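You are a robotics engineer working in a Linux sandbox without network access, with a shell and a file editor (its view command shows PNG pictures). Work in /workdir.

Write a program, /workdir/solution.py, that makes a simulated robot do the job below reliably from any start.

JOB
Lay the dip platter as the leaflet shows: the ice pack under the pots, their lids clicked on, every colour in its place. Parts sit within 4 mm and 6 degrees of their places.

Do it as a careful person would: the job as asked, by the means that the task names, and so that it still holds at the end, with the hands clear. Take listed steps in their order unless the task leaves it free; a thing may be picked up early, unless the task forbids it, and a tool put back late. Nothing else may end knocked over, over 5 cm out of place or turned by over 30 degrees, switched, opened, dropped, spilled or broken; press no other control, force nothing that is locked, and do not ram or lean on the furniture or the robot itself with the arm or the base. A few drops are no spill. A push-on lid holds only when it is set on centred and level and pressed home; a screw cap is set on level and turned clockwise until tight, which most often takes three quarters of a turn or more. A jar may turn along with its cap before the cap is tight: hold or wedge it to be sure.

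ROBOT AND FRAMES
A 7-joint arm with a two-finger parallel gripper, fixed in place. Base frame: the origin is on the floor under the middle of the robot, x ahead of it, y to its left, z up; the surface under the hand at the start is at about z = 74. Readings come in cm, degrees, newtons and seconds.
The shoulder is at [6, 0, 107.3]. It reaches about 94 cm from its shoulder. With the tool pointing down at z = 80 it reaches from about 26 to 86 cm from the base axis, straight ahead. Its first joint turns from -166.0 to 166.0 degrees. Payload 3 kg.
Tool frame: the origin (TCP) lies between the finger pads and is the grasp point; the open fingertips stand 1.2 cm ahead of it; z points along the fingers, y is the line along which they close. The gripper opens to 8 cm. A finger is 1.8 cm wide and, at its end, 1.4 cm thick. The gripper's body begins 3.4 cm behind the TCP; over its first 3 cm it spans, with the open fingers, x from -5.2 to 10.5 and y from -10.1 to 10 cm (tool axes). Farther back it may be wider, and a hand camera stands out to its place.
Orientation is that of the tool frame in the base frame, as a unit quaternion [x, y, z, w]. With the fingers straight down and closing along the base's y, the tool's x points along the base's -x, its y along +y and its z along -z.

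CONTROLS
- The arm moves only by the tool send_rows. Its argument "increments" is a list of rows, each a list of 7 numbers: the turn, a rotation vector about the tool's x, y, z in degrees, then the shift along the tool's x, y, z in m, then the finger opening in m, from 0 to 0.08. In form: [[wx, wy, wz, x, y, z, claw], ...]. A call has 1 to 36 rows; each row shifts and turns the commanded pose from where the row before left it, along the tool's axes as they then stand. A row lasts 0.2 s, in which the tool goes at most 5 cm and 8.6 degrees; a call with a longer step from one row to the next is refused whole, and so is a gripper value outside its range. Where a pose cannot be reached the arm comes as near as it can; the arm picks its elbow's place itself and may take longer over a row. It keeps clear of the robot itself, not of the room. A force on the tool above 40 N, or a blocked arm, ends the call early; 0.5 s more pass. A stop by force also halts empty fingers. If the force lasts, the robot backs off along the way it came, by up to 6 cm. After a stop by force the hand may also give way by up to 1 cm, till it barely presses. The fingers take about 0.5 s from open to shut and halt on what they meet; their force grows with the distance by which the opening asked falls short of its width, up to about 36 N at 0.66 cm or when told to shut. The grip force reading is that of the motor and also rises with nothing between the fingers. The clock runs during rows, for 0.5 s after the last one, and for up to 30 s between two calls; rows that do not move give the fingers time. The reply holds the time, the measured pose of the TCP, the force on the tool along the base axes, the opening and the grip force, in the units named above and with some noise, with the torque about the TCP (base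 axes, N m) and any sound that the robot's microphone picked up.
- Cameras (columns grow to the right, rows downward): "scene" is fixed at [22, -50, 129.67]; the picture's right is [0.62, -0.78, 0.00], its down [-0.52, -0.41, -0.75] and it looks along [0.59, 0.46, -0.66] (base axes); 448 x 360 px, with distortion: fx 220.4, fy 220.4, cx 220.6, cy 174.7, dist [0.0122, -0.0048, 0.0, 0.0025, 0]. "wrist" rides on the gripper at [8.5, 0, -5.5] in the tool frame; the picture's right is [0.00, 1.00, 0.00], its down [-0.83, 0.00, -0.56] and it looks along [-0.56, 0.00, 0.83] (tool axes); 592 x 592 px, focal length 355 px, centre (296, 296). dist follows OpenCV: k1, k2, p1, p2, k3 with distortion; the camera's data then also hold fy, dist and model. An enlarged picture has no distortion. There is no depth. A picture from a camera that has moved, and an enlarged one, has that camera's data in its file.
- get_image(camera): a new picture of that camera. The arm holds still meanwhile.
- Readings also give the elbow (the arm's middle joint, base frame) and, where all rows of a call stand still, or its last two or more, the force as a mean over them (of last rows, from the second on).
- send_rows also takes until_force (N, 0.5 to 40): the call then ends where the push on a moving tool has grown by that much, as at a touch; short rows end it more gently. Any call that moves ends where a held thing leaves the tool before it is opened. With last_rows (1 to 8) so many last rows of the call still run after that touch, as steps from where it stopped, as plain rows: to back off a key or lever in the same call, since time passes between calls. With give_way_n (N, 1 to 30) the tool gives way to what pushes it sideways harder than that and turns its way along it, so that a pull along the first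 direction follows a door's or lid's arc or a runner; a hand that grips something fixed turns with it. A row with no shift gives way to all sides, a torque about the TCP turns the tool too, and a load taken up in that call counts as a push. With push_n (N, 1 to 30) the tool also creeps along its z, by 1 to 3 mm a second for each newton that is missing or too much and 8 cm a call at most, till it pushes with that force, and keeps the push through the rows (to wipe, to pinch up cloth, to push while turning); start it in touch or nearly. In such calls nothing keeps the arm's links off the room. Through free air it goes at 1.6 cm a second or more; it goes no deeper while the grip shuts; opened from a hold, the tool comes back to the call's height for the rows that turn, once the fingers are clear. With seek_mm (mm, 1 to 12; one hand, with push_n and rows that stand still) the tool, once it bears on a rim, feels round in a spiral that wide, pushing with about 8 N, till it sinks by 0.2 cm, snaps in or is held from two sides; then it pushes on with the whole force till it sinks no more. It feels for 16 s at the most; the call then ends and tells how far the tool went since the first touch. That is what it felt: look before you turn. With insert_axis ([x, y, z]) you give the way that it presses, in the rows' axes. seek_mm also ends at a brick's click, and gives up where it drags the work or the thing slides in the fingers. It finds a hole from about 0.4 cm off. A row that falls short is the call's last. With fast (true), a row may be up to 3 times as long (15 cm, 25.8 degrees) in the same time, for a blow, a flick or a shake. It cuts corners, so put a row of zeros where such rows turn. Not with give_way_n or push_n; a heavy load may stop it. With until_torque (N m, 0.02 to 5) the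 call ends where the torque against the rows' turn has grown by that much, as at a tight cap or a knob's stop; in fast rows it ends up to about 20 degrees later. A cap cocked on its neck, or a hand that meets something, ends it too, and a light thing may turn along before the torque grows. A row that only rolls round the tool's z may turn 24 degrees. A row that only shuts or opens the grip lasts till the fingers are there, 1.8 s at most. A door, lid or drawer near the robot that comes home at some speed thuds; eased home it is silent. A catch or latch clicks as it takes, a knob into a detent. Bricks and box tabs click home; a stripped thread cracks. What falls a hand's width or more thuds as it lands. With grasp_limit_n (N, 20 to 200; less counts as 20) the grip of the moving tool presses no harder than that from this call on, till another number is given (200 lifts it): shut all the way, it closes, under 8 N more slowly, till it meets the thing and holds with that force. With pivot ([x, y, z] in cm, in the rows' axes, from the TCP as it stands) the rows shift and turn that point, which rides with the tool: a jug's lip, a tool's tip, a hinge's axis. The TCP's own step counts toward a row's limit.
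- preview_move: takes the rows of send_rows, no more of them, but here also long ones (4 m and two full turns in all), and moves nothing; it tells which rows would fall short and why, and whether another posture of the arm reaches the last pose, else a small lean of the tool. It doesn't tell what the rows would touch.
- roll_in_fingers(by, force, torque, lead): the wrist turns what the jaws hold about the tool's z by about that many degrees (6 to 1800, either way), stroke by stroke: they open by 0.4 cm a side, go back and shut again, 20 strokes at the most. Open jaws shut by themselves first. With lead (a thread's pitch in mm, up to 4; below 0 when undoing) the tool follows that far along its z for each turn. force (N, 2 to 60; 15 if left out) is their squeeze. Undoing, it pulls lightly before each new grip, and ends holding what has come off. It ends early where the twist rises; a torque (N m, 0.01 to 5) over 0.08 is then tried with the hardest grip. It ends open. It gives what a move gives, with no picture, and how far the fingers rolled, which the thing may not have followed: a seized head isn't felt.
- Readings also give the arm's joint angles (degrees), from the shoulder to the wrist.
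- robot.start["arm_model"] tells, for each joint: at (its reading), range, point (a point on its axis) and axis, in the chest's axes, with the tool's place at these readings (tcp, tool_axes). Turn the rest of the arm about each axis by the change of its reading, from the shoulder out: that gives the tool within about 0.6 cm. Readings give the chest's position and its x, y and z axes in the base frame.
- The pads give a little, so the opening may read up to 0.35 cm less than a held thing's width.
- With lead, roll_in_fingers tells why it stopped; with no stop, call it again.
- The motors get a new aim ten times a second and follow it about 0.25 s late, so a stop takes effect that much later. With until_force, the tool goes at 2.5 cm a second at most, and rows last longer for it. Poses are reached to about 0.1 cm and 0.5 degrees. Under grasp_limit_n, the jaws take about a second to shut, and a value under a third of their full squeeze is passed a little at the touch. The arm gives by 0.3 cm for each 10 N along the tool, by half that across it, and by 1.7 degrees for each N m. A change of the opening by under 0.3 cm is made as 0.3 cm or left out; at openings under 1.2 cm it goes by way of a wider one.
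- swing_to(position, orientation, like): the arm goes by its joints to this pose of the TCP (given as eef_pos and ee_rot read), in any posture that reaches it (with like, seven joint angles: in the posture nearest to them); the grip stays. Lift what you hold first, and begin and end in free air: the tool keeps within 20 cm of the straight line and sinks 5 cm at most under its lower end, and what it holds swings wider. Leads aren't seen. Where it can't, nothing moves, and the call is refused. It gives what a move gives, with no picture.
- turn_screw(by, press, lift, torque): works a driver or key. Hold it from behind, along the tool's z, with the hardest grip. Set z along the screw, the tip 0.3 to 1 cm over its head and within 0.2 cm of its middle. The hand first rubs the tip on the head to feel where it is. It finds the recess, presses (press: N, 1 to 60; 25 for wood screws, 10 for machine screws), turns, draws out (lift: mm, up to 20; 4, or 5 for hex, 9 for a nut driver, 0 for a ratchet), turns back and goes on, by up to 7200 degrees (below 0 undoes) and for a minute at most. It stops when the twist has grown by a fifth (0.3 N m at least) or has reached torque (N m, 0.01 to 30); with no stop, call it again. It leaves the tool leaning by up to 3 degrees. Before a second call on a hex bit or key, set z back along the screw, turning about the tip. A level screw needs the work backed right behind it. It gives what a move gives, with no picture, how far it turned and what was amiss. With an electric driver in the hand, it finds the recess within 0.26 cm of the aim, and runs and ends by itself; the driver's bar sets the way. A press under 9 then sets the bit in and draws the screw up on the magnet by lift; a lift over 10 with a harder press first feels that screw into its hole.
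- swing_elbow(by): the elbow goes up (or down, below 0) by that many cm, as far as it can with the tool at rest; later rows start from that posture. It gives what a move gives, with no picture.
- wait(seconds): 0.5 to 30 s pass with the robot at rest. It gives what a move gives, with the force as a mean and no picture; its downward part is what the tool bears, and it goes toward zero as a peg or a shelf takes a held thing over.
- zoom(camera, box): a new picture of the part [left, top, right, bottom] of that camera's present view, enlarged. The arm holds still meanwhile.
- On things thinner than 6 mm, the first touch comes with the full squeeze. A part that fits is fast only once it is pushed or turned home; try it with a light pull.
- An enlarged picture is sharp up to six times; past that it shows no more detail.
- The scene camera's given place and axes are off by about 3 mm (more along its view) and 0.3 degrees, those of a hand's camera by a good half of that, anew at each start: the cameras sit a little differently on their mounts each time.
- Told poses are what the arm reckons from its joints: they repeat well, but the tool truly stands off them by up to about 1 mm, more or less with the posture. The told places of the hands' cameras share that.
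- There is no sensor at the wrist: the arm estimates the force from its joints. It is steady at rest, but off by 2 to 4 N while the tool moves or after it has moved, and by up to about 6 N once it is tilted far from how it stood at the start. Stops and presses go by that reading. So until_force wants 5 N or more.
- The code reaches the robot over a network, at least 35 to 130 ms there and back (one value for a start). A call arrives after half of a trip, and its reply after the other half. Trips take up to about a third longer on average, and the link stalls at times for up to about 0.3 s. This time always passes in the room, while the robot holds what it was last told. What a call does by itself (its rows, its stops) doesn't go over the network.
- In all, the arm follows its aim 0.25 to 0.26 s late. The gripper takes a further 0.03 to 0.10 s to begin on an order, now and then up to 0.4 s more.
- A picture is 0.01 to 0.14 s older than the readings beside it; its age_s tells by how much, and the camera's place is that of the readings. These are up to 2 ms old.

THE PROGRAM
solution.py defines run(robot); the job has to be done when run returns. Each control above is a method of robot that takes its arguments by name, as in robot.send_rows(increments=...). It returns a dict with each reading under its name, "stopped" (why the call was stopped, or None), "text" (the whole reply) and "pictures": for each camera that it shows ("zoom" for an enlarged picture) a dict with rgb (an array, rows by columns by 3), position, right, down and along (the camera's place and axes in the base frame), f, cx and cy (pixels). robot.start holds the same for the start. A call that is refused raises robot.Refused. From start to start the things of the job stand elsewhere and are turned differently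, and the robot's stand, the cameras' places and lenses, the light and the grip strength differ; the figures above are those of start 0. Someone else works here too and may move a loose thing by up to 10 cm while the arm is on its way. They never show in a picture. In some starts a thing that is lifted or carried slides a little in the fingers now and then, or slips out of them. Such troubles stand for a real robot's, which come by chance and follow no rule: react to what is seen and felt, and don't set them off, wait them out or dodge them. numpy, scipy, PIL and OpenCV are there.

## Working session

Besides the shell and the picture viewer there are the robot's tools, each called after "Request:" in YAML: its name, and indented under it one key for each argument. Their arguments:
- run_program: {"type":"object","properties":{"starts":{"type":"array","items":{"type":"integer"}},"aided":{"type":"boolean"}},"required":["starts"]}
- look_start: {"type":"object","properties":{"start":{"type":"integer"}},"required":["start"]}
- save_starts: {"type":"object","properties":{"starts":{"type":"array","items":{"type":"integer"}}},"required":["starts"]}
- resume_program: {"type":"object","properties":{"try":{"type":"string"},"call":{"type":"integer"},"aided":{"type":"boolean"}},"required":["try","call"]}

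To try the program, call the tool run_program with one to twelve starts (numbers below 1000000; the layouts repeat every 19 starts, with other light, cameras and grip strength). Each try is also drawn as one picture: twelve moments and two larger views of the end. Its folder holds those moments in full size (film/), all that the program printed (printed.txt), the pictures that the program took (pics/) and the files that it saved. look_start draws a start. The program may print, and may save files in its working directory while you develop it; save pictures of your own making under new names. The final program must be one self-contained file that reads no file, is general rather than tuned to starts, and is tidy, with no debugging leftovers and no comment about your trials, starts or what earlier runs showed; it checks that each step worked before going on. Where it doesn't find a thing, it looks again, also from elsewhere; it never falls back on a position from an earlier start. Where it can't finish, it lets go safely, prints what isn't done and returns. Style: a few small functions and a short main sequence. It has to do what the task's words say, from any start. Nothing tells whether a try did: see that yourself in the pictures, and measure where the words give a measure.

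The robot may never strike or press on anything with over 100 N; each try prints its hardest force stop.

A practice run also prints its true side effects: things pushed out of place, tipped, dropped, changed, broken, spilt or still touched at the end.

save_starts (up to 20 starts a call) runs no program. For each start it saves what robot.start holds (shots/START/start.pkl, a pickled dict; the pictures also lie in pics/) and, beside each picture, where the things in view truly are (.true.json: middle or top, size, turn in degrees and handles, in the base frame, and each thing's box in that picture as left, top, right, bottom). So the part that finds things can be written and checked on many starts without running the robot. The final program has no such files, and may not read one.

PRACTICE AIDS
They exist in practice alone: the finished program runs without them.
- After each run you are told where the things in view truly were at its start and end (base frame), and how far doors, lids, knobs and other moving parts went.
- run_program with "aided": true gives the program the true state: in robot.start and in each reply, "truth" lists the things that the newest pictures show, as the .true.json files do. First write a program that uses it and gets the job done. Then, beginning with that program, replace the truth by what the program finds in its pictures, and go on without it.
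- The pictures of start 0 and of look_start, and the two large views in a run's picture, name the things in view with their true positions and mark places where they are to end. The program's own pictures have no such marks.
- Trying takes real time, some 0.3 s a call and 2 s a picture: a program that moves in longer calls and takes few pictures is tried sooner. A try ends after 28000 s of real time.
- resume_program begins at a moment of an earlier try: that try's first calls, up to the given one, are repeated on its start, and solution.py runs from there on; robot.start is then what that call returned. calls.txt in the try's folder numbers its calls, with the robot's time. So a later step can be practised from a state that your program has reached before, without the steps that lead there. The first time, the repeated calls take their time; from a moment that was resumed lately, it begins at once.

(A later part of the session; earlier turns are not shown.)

```bash
cd /workdir && cat src/50_arm.py src/60_survey.py src/70_plan.py
```

```text
# ---------------------------------------------------------------- the arm

SHOULDER = np.array([6, 0, 107.3])


class Setback(Exception):
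    """A step did not work."""


def tool_at(x, y, z, heading, lean_x=0.0, lean_y=0.0):
    return pose((x, y, z), turn((lean_x, lean_y, 0)) @ turn(heading * EZ) @ DOWN)


def wrist_turn(tools):
    """How far the hand is turned from facing away from the robot, and that bearing."""
    bearing = np.degrees(np.arctan2(tools[..., 1, 3], tools[..., 0, 3]))
    heading = np.degrees(np.arctan2(-tools[..., 1, 0] - tools[..., 0, 1], tools[..., 1, 1] - tools[..., 0, 0]))
    return (heading - bearing + 135) % 360 - 135, bearing


def stance(tool):
    """The arguments of tool_at for this pose; between two of them the wrist stays within its range."""
    heading = sum(wrist_turn(tool))
    return np.r_[tool[:3, 3], heading, between(tool_at(0, 0, 0, heading), tool)[3:5]]


def strain(tools):
    """How awkward each pose is for the arm; infinite where it is out of reach."""
    fingers = tools[:, :3, 2]
    flange = tools[:, :3, 3] - 20.7 * fingers - SHOULDER
    reach = np.hypot(dot(flange, fingers), norm(np.cross(flange, fingers), axis=1) - 8.8)
    lean, (twist, _) = np.degrees(np.arccos(np.clip(-fingers[:, 2], -1, 1))), wrist_turn(tools)
    cost = (lean / 14) ** 2 + (twist / 150) ** 2 + 2 * np.maximum(reach - 68.5, 0)
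    return np.where((30 < reach) & (reach < 70.3) & (lean < 58) & (-100 < twist) & (twist < 192), cost, np.inf)


def within_reach(tool):
    """The pose, drawn in towards the robot if it is too far off."""
    while np.isinf(strain(tool[None])[0]) and norm(tool[:2, 3]) > 60:
        tool = shifted(tool, -0.5 * unit(tool[:3, 3] * (1, 1, 0)))
    return tool


def hand_points(opening):
    return np.vstack([fingers_shape(round(opening, 1)).surface, palm_shape().surface])


class Arm:
    def __init__(self, robot):
        self.robot, self.opening, self.load, self.heard = robot, 8.0, None, ""
        self.note(robot.start)
        self.aim = self.pose
        self.mount = inv(self.pose) @ camera_of(robot.start["pictures"]["wrist"])
        self.camera_fix, self.gain = pose(), 1.0

    def note(self, reply):
        self.pose = pose(reply["eef_pos"], Rotation.from_quat(reply["ee_rot"]).as_matrix())
        self.width, self.force = reply["width"], np.array(reply["wrist_force"])
        self.heard += str(reply.get("heard") or "")

    def follow(self, path, **options):
        """Runs through the poses, one to a row. False if a force stopped it."""
        steps = [(between(a, b).reshape(2, 3) @ a[:3, :3]) for a, b in zip([self.aim, *path], path)]
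        rows = [[*swing, *shift / 100, self.opening / 100] for shift, swing in steps]
        for first in range(0, len(rows), 36):
            reply = self.robot.send_rows(increments=np.array(rows[first:first + 36]).tolist(), **options)
            self.note(reply)
            self.aim = self.pose if reply["stopped"] else path[first:first + 36][-1]
            if self.load and (self.width < 0.5 * self.load.width or "left the tool" in str(reply["stopped"])):
                self.load.part.pose, self.load = self.pose @ self.load.pose, None
                raise Setback("it slipped out of the fingers")
            if reply["stopped"]:
                return False
        return True

    def move(self, goal, step=4.0):
        """Goes straight to goal, easing in and out."""
        a, b = stance(self.aim), stance(goal)
        count = int(1.5 * max(norm(b[:3] - a[:3]) / step, norm(b[3:] - a[3:]) / 7.5)) + 2
        shares = np.linspace(0, 1, count + 1)[1:]
        if not self.follow([tool_at(*(a + (b - a) * share)) for share in shares ** 2 * (3 - 2 * shares)]):
            raise Setback("the hand met something")
        if (gap(self.pose, goal) > (0.8, 4)).any():
            self.aim = self.pose
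            raise Setback("the arm fell short")

    def move_exactly(self, goal):
        self.move(goal, 1.5)
        for _ in range(2):
            if (gap(self.pose, goal) > (0.04, 0.3)).any():
                self.follow([nudged(self.aim, between(self.pose, goal))] * 2)

    def lower(self, depth, step=0.25):
        """Goes down by depth or until it touches; tells how much of the way is left."""
        count, floor = int(depth / step) + 1, self.pose[2, 3] - depth
        self.follow([shifted(self.aim, -depth * (k + 1) / count * EZ) for k in range(count)], until_force=6)
        return self.pose[2, 3] - floor

    def feel_in(self):
        """Feels round for the way down where the held part bears on a rim; tells how far it sank."""
        height = self.pose[2, 3]
        self.follow([self.aim] * 2, push_n=9, seek_mm=4, insert_axis=(-self.aim[2, :3]).tolist())
        self.aim = self.pose
        return height - self.pose[2, 3]

    def lift(self, height):
        self.move(within_reach(shifted(self.aim, height * EZ)), 1.5)

    def grip(self, opening):
        self.opening = opening
        self.follow([self.aim])

    def travel(self, goal, relief):
        """Goes up, across and down to goal, just high enough to clear everything."""
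        a, b = stance(self.aim), stance(goal)
        points = hand_points(max(self.width, self.opening))
        if self.load:
            points = np.vstack([points, carry(self.load.pose, self.load.part.shape.surface[::3])])
        way = np.array([tool_at(*at) for at in np.linspace(a, b, 40)])
        height = (way[:, 2, 3] + relief.rise(way, points)[:, -1]).max() + 1.5
        for at in a, b:
            self.move(within_reach(tool_at(*at[:2], max(height, at[2]), *at[3:])))
        if height > b[2]:
            self.move(goal, 2.0)

    def picture(self):
        self.note(self.robot.wait(seconds=0.5))
        self.aim = self.pose
        return self.robot.get_image(camera="wrist")["pictures"]["wrist"]

    def view_of(self, picture):
        camera = camera_of(picture)
        return View(picture, camera @ self.camera_fix, camera @ inv(self.mount), self.width, self.gain)

    def look(self):
        return self.view_of(self.picture())

    def pose_to_see(self, point, distance, axes):
        """The pose with these axes from which the camera looks at the point."""
        return pose(point - axes @ carry(self.mount, distance * EZ), axes)


# ---------------------------------------------------------------- looking the table over

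VANTAGES = [(-1, 30, 32, -12), (0, 0, 30, -12), (2, -30, 34, -12), (-18, -30, 36, -25)]     # x, y, distance, lean


def calibrate(arm, pictures):
    """Corrects the camera's given place by where the fingers show."""
    fixes = []
    for view in map(arm.view_of, pictures):
        seen, _ = fit(Thing("fingers", finger_edges(arm.width), view.hand.pose), [view], [], [0.2] * 3 + [0.1] * 3, view.camera)
        fixes.append(between(pose(), inv(view.camera) @ view.hand.pose @ inv(seen) @ view.camera))
    arm.camera_fix = arm.camera_fix @ nudged(pose(), np.median(fixes, 0))


def find_boards(arm, table):
    """Finds the grey boards from high up, and takes the white balance from them."""
    boards, pictures = table.boards, []
    arm.lift(114 - arm.pose[2, 3])
    for bearings in (-40, 5, 50), (75, 28, -18, -65):
        for bearing in bearings:
            arm.move(flat(6, yaw=bearing) @ tool_at(44, 0, 116, 0, 0, 8))
            pictures.append(arm.picture())
        calibrate(arm, pictures)
        views = [arm.view_of(picture) for picture in pictures]
        guesses = strewn(flat(z=74), (15, -70), (90, 80), 200000)
        boards.pose, sure = best_pose(boards, guesses[dot(guesses[:, :2, 0], unit(guesses[:, :2, 3])) > 0.6], views, [])
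        if sure > 0.45:
            grey = carry(boards.pose, boards.shape.skin[boards.shape.skin[:, 6] == 0, :3])
            samples = [view.read(view.rgb, view.project(grey))[view.read(view.free, view.project(grey))] for view in views]
            arm.gain = BOARD_GREY / np.median(np.vstack(samples), 0)
            return [arm.view_of(picture) for picture in pictures]
    raise Setback("the boards were not found")


def look_from(arm, table, point, distance, lean, heading=0):
    """A view of a point that is given in the boards' frame."""
    station = table.boards.pose
    tool = arm.pose_to_see(carry(station, point), distance, (station @ tool_at(0, 0, 0, heading) @ pose(axes=turn(-lean * EY)))[:3, :3])
    with suppress(Setback):
        arm.travel(within_reach(tool), table.relief())
    return arm.look()


def survey(arm, table, things, views=()):
    """Finds these things, looking again from other sides for those that do not show."""
    views = list(views)
    for heading in 0, 35, -35:
        arm.grip(8.0)
        views += [look_from(arm, table, (x, y, 2), distance, lean, heading) for x, y, distance, lean in VANTAGES]
        things = [thing for thing in things if not table.search(thing, views[-5:])]
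        if not things:
            return
    raise Setback(f"the {things[0].name} was not found")


def best_order(view, leaflet, things, spots, size):
    """The things in the order in which their colours show at these spots of the leaflet's drawing."""
    def colour_at(points):
        return view.read(view.rgb, view.project(carry(leaflet.pose, DRAWING + DRAWING_SCALE * points))).mean(0)

    paper = colour_at(np.vstack([grid((-8, y, 0), (8, y, 0), (9, 1, 1)) for y in (-17, 17)]))
    patches = np.float32([[colour_at(spot + grid(-size, size, (7, 7, 1))) / paper for spot in spots]])
    hue, saturation, _ = cv2.cvtColor(patches, cv2.COLOR_RGB2HSV)[0].T
    known = np.array([list(COLOURS.values())[int(thing.shape.skin[-1, 6])] for thing in things])
    miss = abs(saturation * np.exp(1j * np.radians(hue)) - (known[:, 2:4].mean(1) * np.exp(1j * np.radians(known[:, 0])))[:, None]) ** 2
    order = min(permutations(range(len(things))), key=lambda order: miss[order, range(len(spots))].sum())
    return [things[k] for k in order]


def read_leaflet(arm, table):
    """Gives every part its place, the coloured ones as the leaflet's view from above has them."""
    leaflet, platter, parts = table.leaflet, table.platter, table.parts
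    for heading in 0, 20, -20:
        view = look_from(arm, table, carry(inv(table.boards.pose) @ leaflet.pose, DRAWING), 28, 15, heading)
        if table.confirm(leaflet, [view]) or table.search(leaflet, [view]):
            break
    else:
        raise Setback("the leaflet could not be read")
    holes, lanes = grid((0, -8.8, 0), (0, 8.8, 0), (1, 3, 1)), grid((-4.6, -10.56, 0.8), (-4.6, 10.56, 0.8), (1, 5, 1))
    parts["pots"] = best_order(view, leaflet, parts["pots"], holes + 5 * EX, np.array([1, 1, 0]))
    parts["bundles"] = best_order(view, leaflet, parts["bundles"], lanes * (1, 1, 0), np.array([2.5, 1, 0]))
    holder, = parts["holder"]
    places = {
        "ice": [(platter, flat(5, 0, 0.8))], "holder": [(platter, flat(5, 0, 4))],
        "pots": [(holder, pose(hole - 1.4 * EZ)) for hole in holes], "lids": [(pot, flat(z=4.45)) for pot in parts["pots"]],
        "spoons": [(holder, flat(0, y, -1.4)) for y in (4.4, -4.4)], "dividers": [(platter, flat(-4.6, y, 0.8, 90)) for y in SLOTS],
        "bundles": [(platter, pose(lane)) for lane in lanes],
    }
    for sort in parts:
        for part, (base, place) in zip(parts[sort], places[sort]):
            part.base, part.place = base, place


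# ---------------------------------------------------------------- choosing a grasp

PLAYS = {1.0: 0.0, 0.5: 3.0}                         # how much wider than the part the fingers open, and its drawback
TIGHTNESS = np.array([np.inf, 12, 6, 2.5, 0.8, 0])   # the drawback of clearing none, one or more of the margins
DETOUR = 14                                          # that of putting a part down for a new grasp


@dataclass
class Load:
    """A part and how it is held, or is to be held."""
    part: Thing
    pose: np.ndarray          # in the tool's frame
    width: float
    opening: float
    twin: np.ndarray          # how it is turned at its goal
    spot: np.ndarray = None   # where it is put down, if not in its place
    aside: bool = False       # whether it is only moved out of the way
    cost: float = 0.0
    seen: np.ndarray = None   # its pose in the tool's frame as the camera last saw it

    @property
    def grasp(self):
        return self.part.pose @ inv(self.pose)

    @property
    def target(self):
        return (self.part.goal if self.spot is None else self.spot) @ self.twin @ inv(self.pose)


@lru_cache(None)
def grasps_of(part):
    """The tool's poses, in the part's frame, that hold it without hitting it; their widths and drawbacks."""
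    found = []
    for (core, line, width, drawback), angle, side in product(part.kind.grips, np.arange(0, 360, 7.5), (-1, 1)):
        fingers = turn(angle * line) @ (EX if line[2] else -EZ)
        grasp = pose(core - 0.6 * fingers, np.column_stack([np.cross(side * line, fingers), side * line, fingers]))
        points = carry(grasp, hand_points(width + 0.6)[::2])
        if not part.shape.hides(points, points, 0.12).any():
            found.append((grasp, width, drawback - part.kind.grips[0][3]))
    return [np.array(column) for column in zip(*found)]


def costs_at(tools, relief, openings, slack=0.0):
    """For each pose of the tool, how awkward and how tight it is there; it may stay higher by slack."""
    poses, openings = tools.reshape(-1, 4, 4), np.broadcast_to(openings, tools.shape[:-2]).ravel()
    costs = strain(poses)
    for opening in np.unique(openings):
        chosen = np.flatnonzero(np.isfinite(costs) & (openings == opening))
        for some in np.array_split(chosen, len(chosen) // 200 + 1):
            rise = relief.rise(poses[some], hand_points(opening)) + 0.08
            costs[some] += TIGHTNESS[(rise < slack).sum(1)] + 4 * np.clip(rise[:, 1] - slack + 1, 0, slack)
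    return costs.reshape(tools.shape[:-2])


def spots_for(table, part):
    """Where the part may be put down for a while: the spot, its turns there, how far it may drop, the drawback."""
    station, others, detour = table.boards.pose, table.others(part), DETOUR * (1 + 2 * part.detours)
    seats = [station @ seat for seat in part.kind.seats]
    spots = [(seat, np.array(part.kind.twins), 0, detour) for seat in seats if all(gap(seat, other.pose)[0] > 2 for other in table.others())]
    bare = np.array([station @ pose(place) for place in grid((-31, -36, 0), (-20, 36, 0), (5, 25, 1))])
    room = np.vstack([radius * circle(24) for radius in np.linspace(0, 5 + np.ptp(part.shape.surface, axis=0).max() / 2, 7)])
    crowded, distance = Relief(station, others).rise(bare, room)[:, -1], norm(bare[:, :2, 3], axis=1)
    spot = bare[np.argmin(norm(bare[:, :2, 3] - part.pose[:2, 3], axis=1) + 100 * crowded + 10 * np.maximum(50 - distance, 0))]
    for k, stand in enumerate(part.kind.stands):
        spots.append((spot, np.array(ALL_TURNS) @ stand, is_thin(part, stand), detour + 25 * bool(seats) + 4 * k))
    return spots


def is_thin(part, at):
    """Whether it lies so flat that the fingertips meet the ground before they are well round it."""
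    return np.ptp(carry(at, part.shape.surface)[:, 2]) < 1.2


def plan_for(table, part, tool, aside=False, ignore=None):
    """The best grasp that takes the part to its place, or to a free spot if that is much easier; or None."""
    grasps, widths, drawbacks = grasps_of(part)
    twins, relief, thin = np.array(part.kind.twins), table.relief(part, ignore), is_thin(part, part.pose)
    tools = part.pose @ twins[:, None] @ grasps
    picks = np.array([costs_at(tools, relief, widths + play, thin) + cost for play, cost in PLAYS.items()])
    picks = (picks + 0.3 * norm(tools[..., :3, :3] - tool[:3, :3], axis=(2, 3)) + drawbacks).reshape(-1, len(grasps))
    usable = np.flatnonzero(np.isfinite(picks.min(0)))
    best, lowest = None, np.inf
    for spot, turns, slack, cost in [(None, twins, part.kind.drop, 0)] * (not aside) + spots_for(table, part):
        if picks.min() + cost < lowest:
            puts = costs_at((part.goal if spot is None else spot) @ turns[:, None] @ grasps[usable], relief, widths[usable] + 0.6, slack)
            totals = picks.min(0)[usable] + puts.min(0) + cost
            k, grasp = totals.argmin(), usable[totals.argmin()]
            play, twin = divmod(picks[:, grasp].argmin(), len(twins))
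            if totals[k] < lowest:
                lowest, opening = totals[k], widths[grasp] + list(PLAYS)[play]
                at = shifted(tools[twin, grasp], thin * relief.rise(tools[twin, [grasp]], hand_points(opening))[0, 0] * EZ)
                best = Load(part, inv(at) @ part.pose, widths[grasp], opening, turns[puts[:, k].argmin()] @ inv(twins[twin]), spot, aside, lowest)
    return best


def next_load(table, waiting, tool):
    """The plan for an easy one of these parts; if none can be grasped, for a loose one that is in the way."""
    loads = []
    for load in filter(None, (plan_for(table, part, tool) for part in waiting)):
        loads.append(load)
        if load.cost < 10:
            break
    if loads:
        return min(loads, key=lambda load: load.cost)
    loose = [thing for thing in table.others() if thing.base and thing not in thing.base.riders]
    for part, other in product(waiting, loose):
        if other is not part and gap(part.pose, other.pose)[0] < 16 and plan_for(table, part, tool, ignore=other):
            if load := plan_for(table, other, tool, aside=True):
                return load
    raise Setback("no grasp is free")
```

```bash
cd /workdir && cat src/80_job.py hooks.py build.sh sub.py
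```

```text
# ---------------------------------------------------------------- handling one part

HOVER = 7.0                                   # how far over its work the hand stops to look
SLIDE = np.array([0.35, 0.04, 0.3, 1, 5, 1])  # how a part may shift and turn in the fingers


def hover_over(arm, table, load):
    """Goes over the part until it shows where it is expected; gives the plan for it as it lies."""
    for _ in range(4):
        over = shifted(load.grasp, HOVER * EZ)
        arm.opening = max(load.opening, 4.0)
        arm.travel(within_reach(over), table.relief())
        if not table.confirm(load.part, [arm.look()], 0.5):
            raise Setback("it is not where it was")
        if not (load := plan_for(table, load.part, arm.pose, load.aside)):
            raise Setback("no grasp is free")
        if (gap(over, shifted(load.grasp, HOVER * EZ)) < (2.0, 20)).all():
            return load
    raise Setback("it does not keep still")


def in_hand(load, view, near, spread):
    """The held part's pose in the tool's frame as the view shows it, and how surely."""
    tool = view.hand.pose
    at, share = fit(Thing(load.part.name, load.part.shape, tool @ near), [view], [], spread, tool)
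    return inv(tool) @ at, share


def pick_up(arm, table, load):
    arm.opening = load.opening
    arm.move_exactly(shifted(load.grasp, 3.0 * EZ))
    if arm.lower(3.0, 0.4) > 0.4:
        raise Setback("the fingers met something")
    arm.grip(0.0)
    if abs(arm.width - load.width) > 0.35:
        arm.grip(load.opening)
        raise Setback("the fingers did not close on it")
    load.pose = shifted(load.pose, (inv(arm.pose) @ load.grasp)[:3, 3] * (1, 0, 1))
    load.seen, _ = in_hand(load, arm.look(), load.pose, SLIDE / 4)
    for thing in table.things:
        thing.riders = [rider for rider in thing.riders if rider is not load.part]
    arm.load, arm.heard = load, ""
    arm.lift(load.part.kind.entry + 1)


def find_base(table, part, view):
    """Sees where exactly the thing is that the part belongs in or on."""
    at, share = fit(part.base, [view], table.others(part.base), (0.2, 0.2, 0.01, 0.01, 0.01, 0.5))
    if share > table.SURE:
        part.base.move_to(at)
    return share > table.SURE


def aim_again(arm, table, load):
    """Sees whether the part has slid in the fingers, and where its place is."""
    view = arm.look()
    (_, still), (seen, slid) = (in_hand(load, view, load.seen, spread) for spread in (SLIDE / 30, SLIDE))
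    if slid > still + 0.06:
        load.pose, load.seen = seen @ inv(load.seen) @ load.pose, seen
    load.part.pose = view.hand.pose @ load.pose
    if load.spot is None and not find_base(table, load.part, view):
        raise Setback("its place has moved")


def put_down(arm, table, load):
    """Lowers the part into its place or onto its spot, and lets go once it is in."""
    entry, relief = load.part.kind.entry, table.relief(load.part)

    def lowest():
        rise = max(0, relief.rise(load.target[None], hand_points(load.width + 0.6))[0, 1] + 0.05)
        return shifted(load.target, rise * EZ), rise == 0

    for _ in range(3):
        arm.travel(within_reach(shifted(lowest()[0], (entry + 4.5) * EZ)), relief)
        aim_again(arm, table, load)
        tool, seats = lowest()
        arm.move_exactly(shifted(tool, (entry + 0.6) * EZ))
        left = arm.lower(entry + 0.6 + 0.1 * seats)
        if left > 0.45 * entry and seats:
            left -= arm.feel_in()
        if left < 0.45 * entry:
            return let_go(arm, table, load)
        arm.lift(entry + 2)
    raise Setback("it does not go in")


def let_go(arm, table, load):
    arm.load, part = None, load.part
    arm.grip(min(load.width + 0.6, 8.0))
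    if load.spot is None:
        part.move_to(part.goal)
    else:
        part.move_to(table.at_rest(part, load.target @ load.pose)[0])
        part.detours += 1
    arm.lift(HOVER)


def misplacement(part):
    """How far the part is from its place, in cm and in degrees."""
    middle = pose(part.shape.surface.mean(0))
    far, angle = gap(part.pose @ middle, part.goal @ middle)
    return far, np.degrees(norm(part.pose[:3, 2] - part.goal[:3, 2])) if len(part.kind.twins) in (1, len(ALL_TURNS)) else angle


def in_place(part):
    """A part that is let drop has room to lie off its place; the others are held there once they are in."""
    far, angle = misplacement(part)
    return far < (0.3 if part.kind.drop else 0.5) and angle < 5


def check(arm, table, part):
    view = arm.look()
    if not (table.confirm(part, [view], 0.25) or table.confirm(part, [view], 0.6)):
        raise Setback("it is not where it was put")
    if misplacement(part)[0] < 3:
        find_base(table, part, view)


def hover_tips(arm, table, part):
    """Brings the nearly shut fingertips over the middle of the part's top and looks at it; gives their pose on it."""
    def on_top():
        return carry(part.pose, part.shape.surface[:, 2].max() * EZ) + 1.2 * EZ

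    tools = np.array([tool_at(*on_top(), yaw_of(part.pose) + heading) for heading in range(0, 360, 15)])
    tool = tools[np.argmin(costs_at(tools, table.relief(part), 1.0) + 0.3 * norm(tools - arm.pose, axis=(1, 2)))]
    arm.opening = 1.0
    arm.travel(shifted(tool, HOVER * EZ), table.relief())
    return pose(on_top(), tool[:3, :3])


def touch(arm, tool):
    arm.move_exactly(shifted(tool, 0.8 * EZ))
    arm.lower(1.6, 0.2)


def press_on(arm, table, lid):
    """Presses the lid with the fingertips until it clicks."""
    tool, idle = hover_tips(arm, table, lid), arm.force[2]
    touch(arm, tool)
    for _ in range(10):
        if "snap" in arm.heard or arm.force[2] - idle > 29:
            break
        arm.follow([shifted(arm.aim, -0.25 * EZ)])
    arm.lift(HOVER)
    if "snap" not in arm.heard:
        raise Setback("it did not click on")


def draw_home(arm, table, part):
    """Draws a part that lies loose in its compartment to the middle, with the fingertips on top of it."""
    tool = hover_tips(arm, table, part)
    check(arm, table, part)
    if not in_place(part):
        middle = part.shape.surface.mean(0)
        stroke = (carry(part.goal, middle) - carry(part.pose, middle)) * (1, 1, 0)
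        stroke += part.kind.rolls * part.pose[:3, 1] * (stroke @ part.pose[:3, 1])
        touch(arm, pose(carry(part.pose, middle) * (1, 1, 0) + tool[2, 3] * EZ - stroke / 4, tool[:3, :3]))
        arm.follow([shifted(arm.aim, stroke * min(k, 5) / 5) for k in range(8)], push_n=5)
        arm.aim = arm.pose
        arm.lift(HOVER)
        part.pose = part.goal
        check(arm, table, part)


# ---------------------------------------------------------------- the job

def put_aside(arm, table, load):
    """Puts what the hand holds on the handiest free spot."""
    options, relief = [], table.relief(load.part)
    for spot, turns, slack, cost in spots_for(table, load.part):
        costs = cost + costs_at(spot @ turns @ inv(load.pose), relief, load.width + 0.6, slack)
        options.append((costs.min(), spot, turns[costs.argmin()]))
    _, load.spot, load.twin = min(options, key=lambda option: option[0])
    put_down(arm, table, load)


def recover(arm, table, part):
    """Frees the hand and sees where the part, its place and their neighbours are now."""
    if arm.load:
        put_aside(arm, table, arm.load)
    arm.grip(min(arm.width + 0.4, 8.0))
    arm.lift(HOVER)
    point = carry(inv(table.boards.pose), carry(part.pose, part.shape.surface.mean(0))) * (1, 1, 0) + 2 * EZ
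    arm.opening = 8.0
    views = [look_from(arm, table, point, 26, -10, heading) for heading in (-40, 40)]
    if not (table.confirm(part, views) or table.search(part, views)):
        survey(arm, table, [part])
    gone = table.refresh(views) + table.refresh([look_from(arm, table, (0, 0, 2), 30, -12)])
    if gone:
        with suppress(Setback):
            survey(arm, table, gone)


def lay(arm, table, load):
    """Carries out the plan; tells whether the part is then laid."""
    load = hover_over(arm, table, load)
    pick_up(arm, table, load)
    put_down(arm, table, load)
    check(arm, table, load.part)
    if in_place(load.part) and load.part.kind.clicks:
        press_on(arm, table, load.part)


def lay_all(arm, table, parts):
    """Lays the parts of one step, and sets right what goes wrong on the way."""
    troubled = None
    for _ in range(len(parts) + 10):
        part = troubled
        try:
            if troubled:
                recover(arm, table, troubled)
            waiting = [part for part in parts if not in_place(part) or part is troubled and part.kind.clicks]
            for part in parts:
                if part not in waiting + part.base.riders:
                    part.base.riders.append(part)
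            if not waiting:
                return
            part, troubled = waiting[0], None
            if part.kind.drop and misplacement(part)[0] < 1.6:
                draw_home(arm, table, part)
            else:
                load = next_load(table, waiting, arm.pose)
                part = load.part
                lay(arm, table, load)
        except Setback as setback:
            print(f"{part.name}: {setback}")
            troubled = part
    raise Setback(f"the {part.name} could not be laid")


def look_over(arm, table):
    """Looks at the platter from two sides; gives the parts that are out of place."""
    arm.grip(8.0)
    middle = carry(inv(table.boards.pose), table.platter.pose[:3, 3] + 3 * EZ)
    gone = table.refresh([look_from(arm, table, middle + (0, y, 0), 24, -20) for y in (6, -6)])
    if gone:
        with suppress(Setback):
            survey(arm, table, gone)
    return [part for part in sum(table.parts.values(), []) if not in_place(part)]


def run(robot):
    arm, table = Arm(robot), Table()
    try:
        views = find_boards(arm, table)
        survey(arm, table, table.things[1:], views[1:2])
        read_leaflet(arm, table)
        for _ in range(3):
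            for parts in table.parts.values():
                lay_all(arm, table, parts)
            if not look_over(arm, table):
                return print("The platter is laid.")
        raise Setback("parts keep leaving their places")
    except (Setback, robot.Refused) as setback:
        print(f"Not finished: {setback}.")


# ================= DEV HOOKS =================
import pickle as _pk, time as _tm, traceback as _tb
np.set_printoptions(precision=2, suppress=True, linewidth=200)
_D = dict(n=0, truth=[], arm=None, table=None, t0=_tm.time(), calls=0, clock=0)
_LOG = []
def _log(*a): _LOG.append('%3d c%d t%.0f ' % (_D['n'], _D['calls'], _D['clock']) + ' '.join(str(x) for x in a))
def _tname(t): return {'dip spoon':'spoon','white divider':'divider','clear pot lid':'lid','red pepper bundle':'pepper bundle','white radish bundle':'radish bundle','baby corn bundle':'corn bundle','bamboo platter':'platter'}.get(t['name'], t['name'].replace(' dip', ''))
_H = {'platter':4.8,'ice pack':1.8,'pot holder':2.8,'lid':1.4,'spoon':11.2,'divider':2.8}
def _err(thing, at=None):
    at = thing.pose if at is None else at
    c = [t for t in _D['truth'] if _tname(t) == thing.name]
    if not c or at is None: return ''
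    mid = carry(at, (0, 0, _H.get(thing.name, 5.2 if 'pot' in thing.name else 3.45) / 2)); t = min(c, key=lambda t: norm(mid - t['centre']))
    if norm(mid - t['centre']) > 4: return '(true far %s)' % np.array(t['centre'])
    S = _D['table'].boards.pose
    return 'ERR %s yaw %.1f tilt %.0f/%.0f' % ((mid - t['centre']) @ S[:3, :3], (yaw_of(at) - t['yaw'] - 90 + 90) % 180 - 90, np.degrees(np.arccos(min(1, at[2, 2]))), t['tilt'])
def _st(at): return None if at is None else (inv(_D['table'].boards.pose) @ at)[:3, 3]
class _Robot:
    def __init__(s, r): s.r, s.start, s.Refused = r, r.start, r.Refused
    def __getattr__(s, k):
        def call(**kw):
            rep = getattr(s.r, k)(**kw); _D['calls'] += 1; _D['clock'] = rep.get('clock', _D['clock'])
            _D['text'] = rep.get('text', '')
            if k == 'get_image': _D['truth'] = rep.get('truth', [])
            if rep.get('stopped') or rep.get('heard'): _log('   ', k, str(rep.get('stopped'))[:50], rep.get('heard'), 'F', rep.get('wrist_force'), 'w', rep.get('width'), _st(pose(rep['eef_pos'])) if _D['table'].boards.pose is not None else '')
            return rep
        return call
def _wrap(owner, name, after=None, before=None):
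    f = getattr(owner, name) if owner else globals()[name]
    def g(*a, **k):
        if before: before(*a, **k)
        try: r = f(*a, **k)
        except Setback as e:
            _log('  !!', name, e); raise
        if after: after(r, *a, **k)
        return r
    setattr(owner, name, g) if owner else globals().__setitem__(name, g)
def _pic(r, arm):
    _D['n'] += 1; t = _D['table']
    _pk.dump(dict(pic={k: v for k, v in r.items() if k != 'rgb'}, jpg=cv2.imencode('.png', r['rgb'])[1], fix=arm.camera_fix, mount=arm.mount, gain=arm.gain, width=arm.width, truth=_D['truth'],
                  poses=[x.pose for x in t.things], places=[(x.base and t.things.index(x.base), x.place) for x in t.things], load=arm.load and (t.things.index(arm.load.part), arm.load.pose, arm.load.seen)), open('v%03d.pkl' % _D['n'], 'wb'))
_wrap(Arm, 'picture', _pic)
_wrap(Arm, '__init__', lambda r, a, *k: _D.update(arm=a))
_wrap(Table, '__init__', lambda r, t: _D.update(table=t))
_wrap(None, 'judged', lambda r, *a: _D['js'].append(round(float(r[1]), 2)))
_D['js'] = []
def _js(): j = _D['js'][-8:]; _D['js'] = []; return j
_wrap(Table, 'search', lambda r, t, th, v: _log('search', th.name, r, _js(), _st(th.pose), _err(th)))
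_wrap(Table, 'confirm', lambda r, t, th, *a: _log('confirm', th.name, r, _js(), _st(th.pose), _err(th), 'off %.2f %.1f' % tuple(misplacement(th)) if th.base and misplacement(th)[0] < 3 else ''))
_wrap(None, 'plan_for', lambda r, t, p, *a, **k: _log('plan', p.name, *(['NONE'] if r is None else ['PARK' if r.spot is not None else '', 'pick', stance(r.grasp)[3:].round(), 'put', stance(r.target)[3:].round(), 'open %.1f' % r.opening])))
_wrap(None, 'in_hand', lambda r, l, v, near, s: _log('  inhand q %.2f' % r[1], between(near, r[0]), 'w', _D['arm'].width, 'nominal', _err(l.part, v.hand.pose @ l.pose)))
_wrap(Arm, 'feel_in', lambda r, a: _log('  FEEL sank %.2f' % r, _D['text'][:160].replace('\n', ' ')))
_wrap(None, 'check', lambda r, a, t, p: _log('CHECK', p.name, 'off %.2f %.1f' % tuple(misplacement(p))))
_wrap(None, 'aim_again', lambda r, a, t, l: _log('  aim', _err(l.part), '| base', _st(l.part.base.pose), _err(l.part.base)))
_wrap(Arm, 'lower', lambda r, a, *k: _log('  lower', k, 'left %.2f' % r, 'F', a.force))
_wrap(Arm, 'move_exactly', lambda r, a, g: gap(a.pose, g)[0] > 0.06 and _log('  exact', between(g, a.pose)))
for _n in ('press_on', 'recover', 'survey', 'draw_home', 'look_over', 'put_aside'): _wrap(None, _n, None, (lambda n: lambda *a, **k: _log(n))(_n))
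_run = run
for _n in ('pick_up', 'put_down', 'hover_over'): _wrap(None, _n)
def run(robot):
    try: _run(_Robot(robot))
    except Exception: print(_tb.format_exc()[-900:]); _log(_tb.format_exc())
    finally:
        print('pics', _D['n'], 'calls', _D['calls'], 'real %.0f' % (_tm.time() - _D['t0']))
        open('log.txt', 'w').write('\n'.join(_LOG) + '\n')
#!/bin/sh
cd /workdir; cat src/[0-9]*.py > solution.py
[ "$1" = dev ] && cat hooks.py >> solution.py
python3 -c "import ast;ast.parse(open('solution.py').read())" && python3 -m pyflakes solution.py 2>/dev/null; wc -l solution.py
def sub(p, *pairs):
    s=open(p).read()
    for a,b in pairs:
        assert a in s, (p,a); s=s.replace(a,b)
    open(p,'w').write(s)
```

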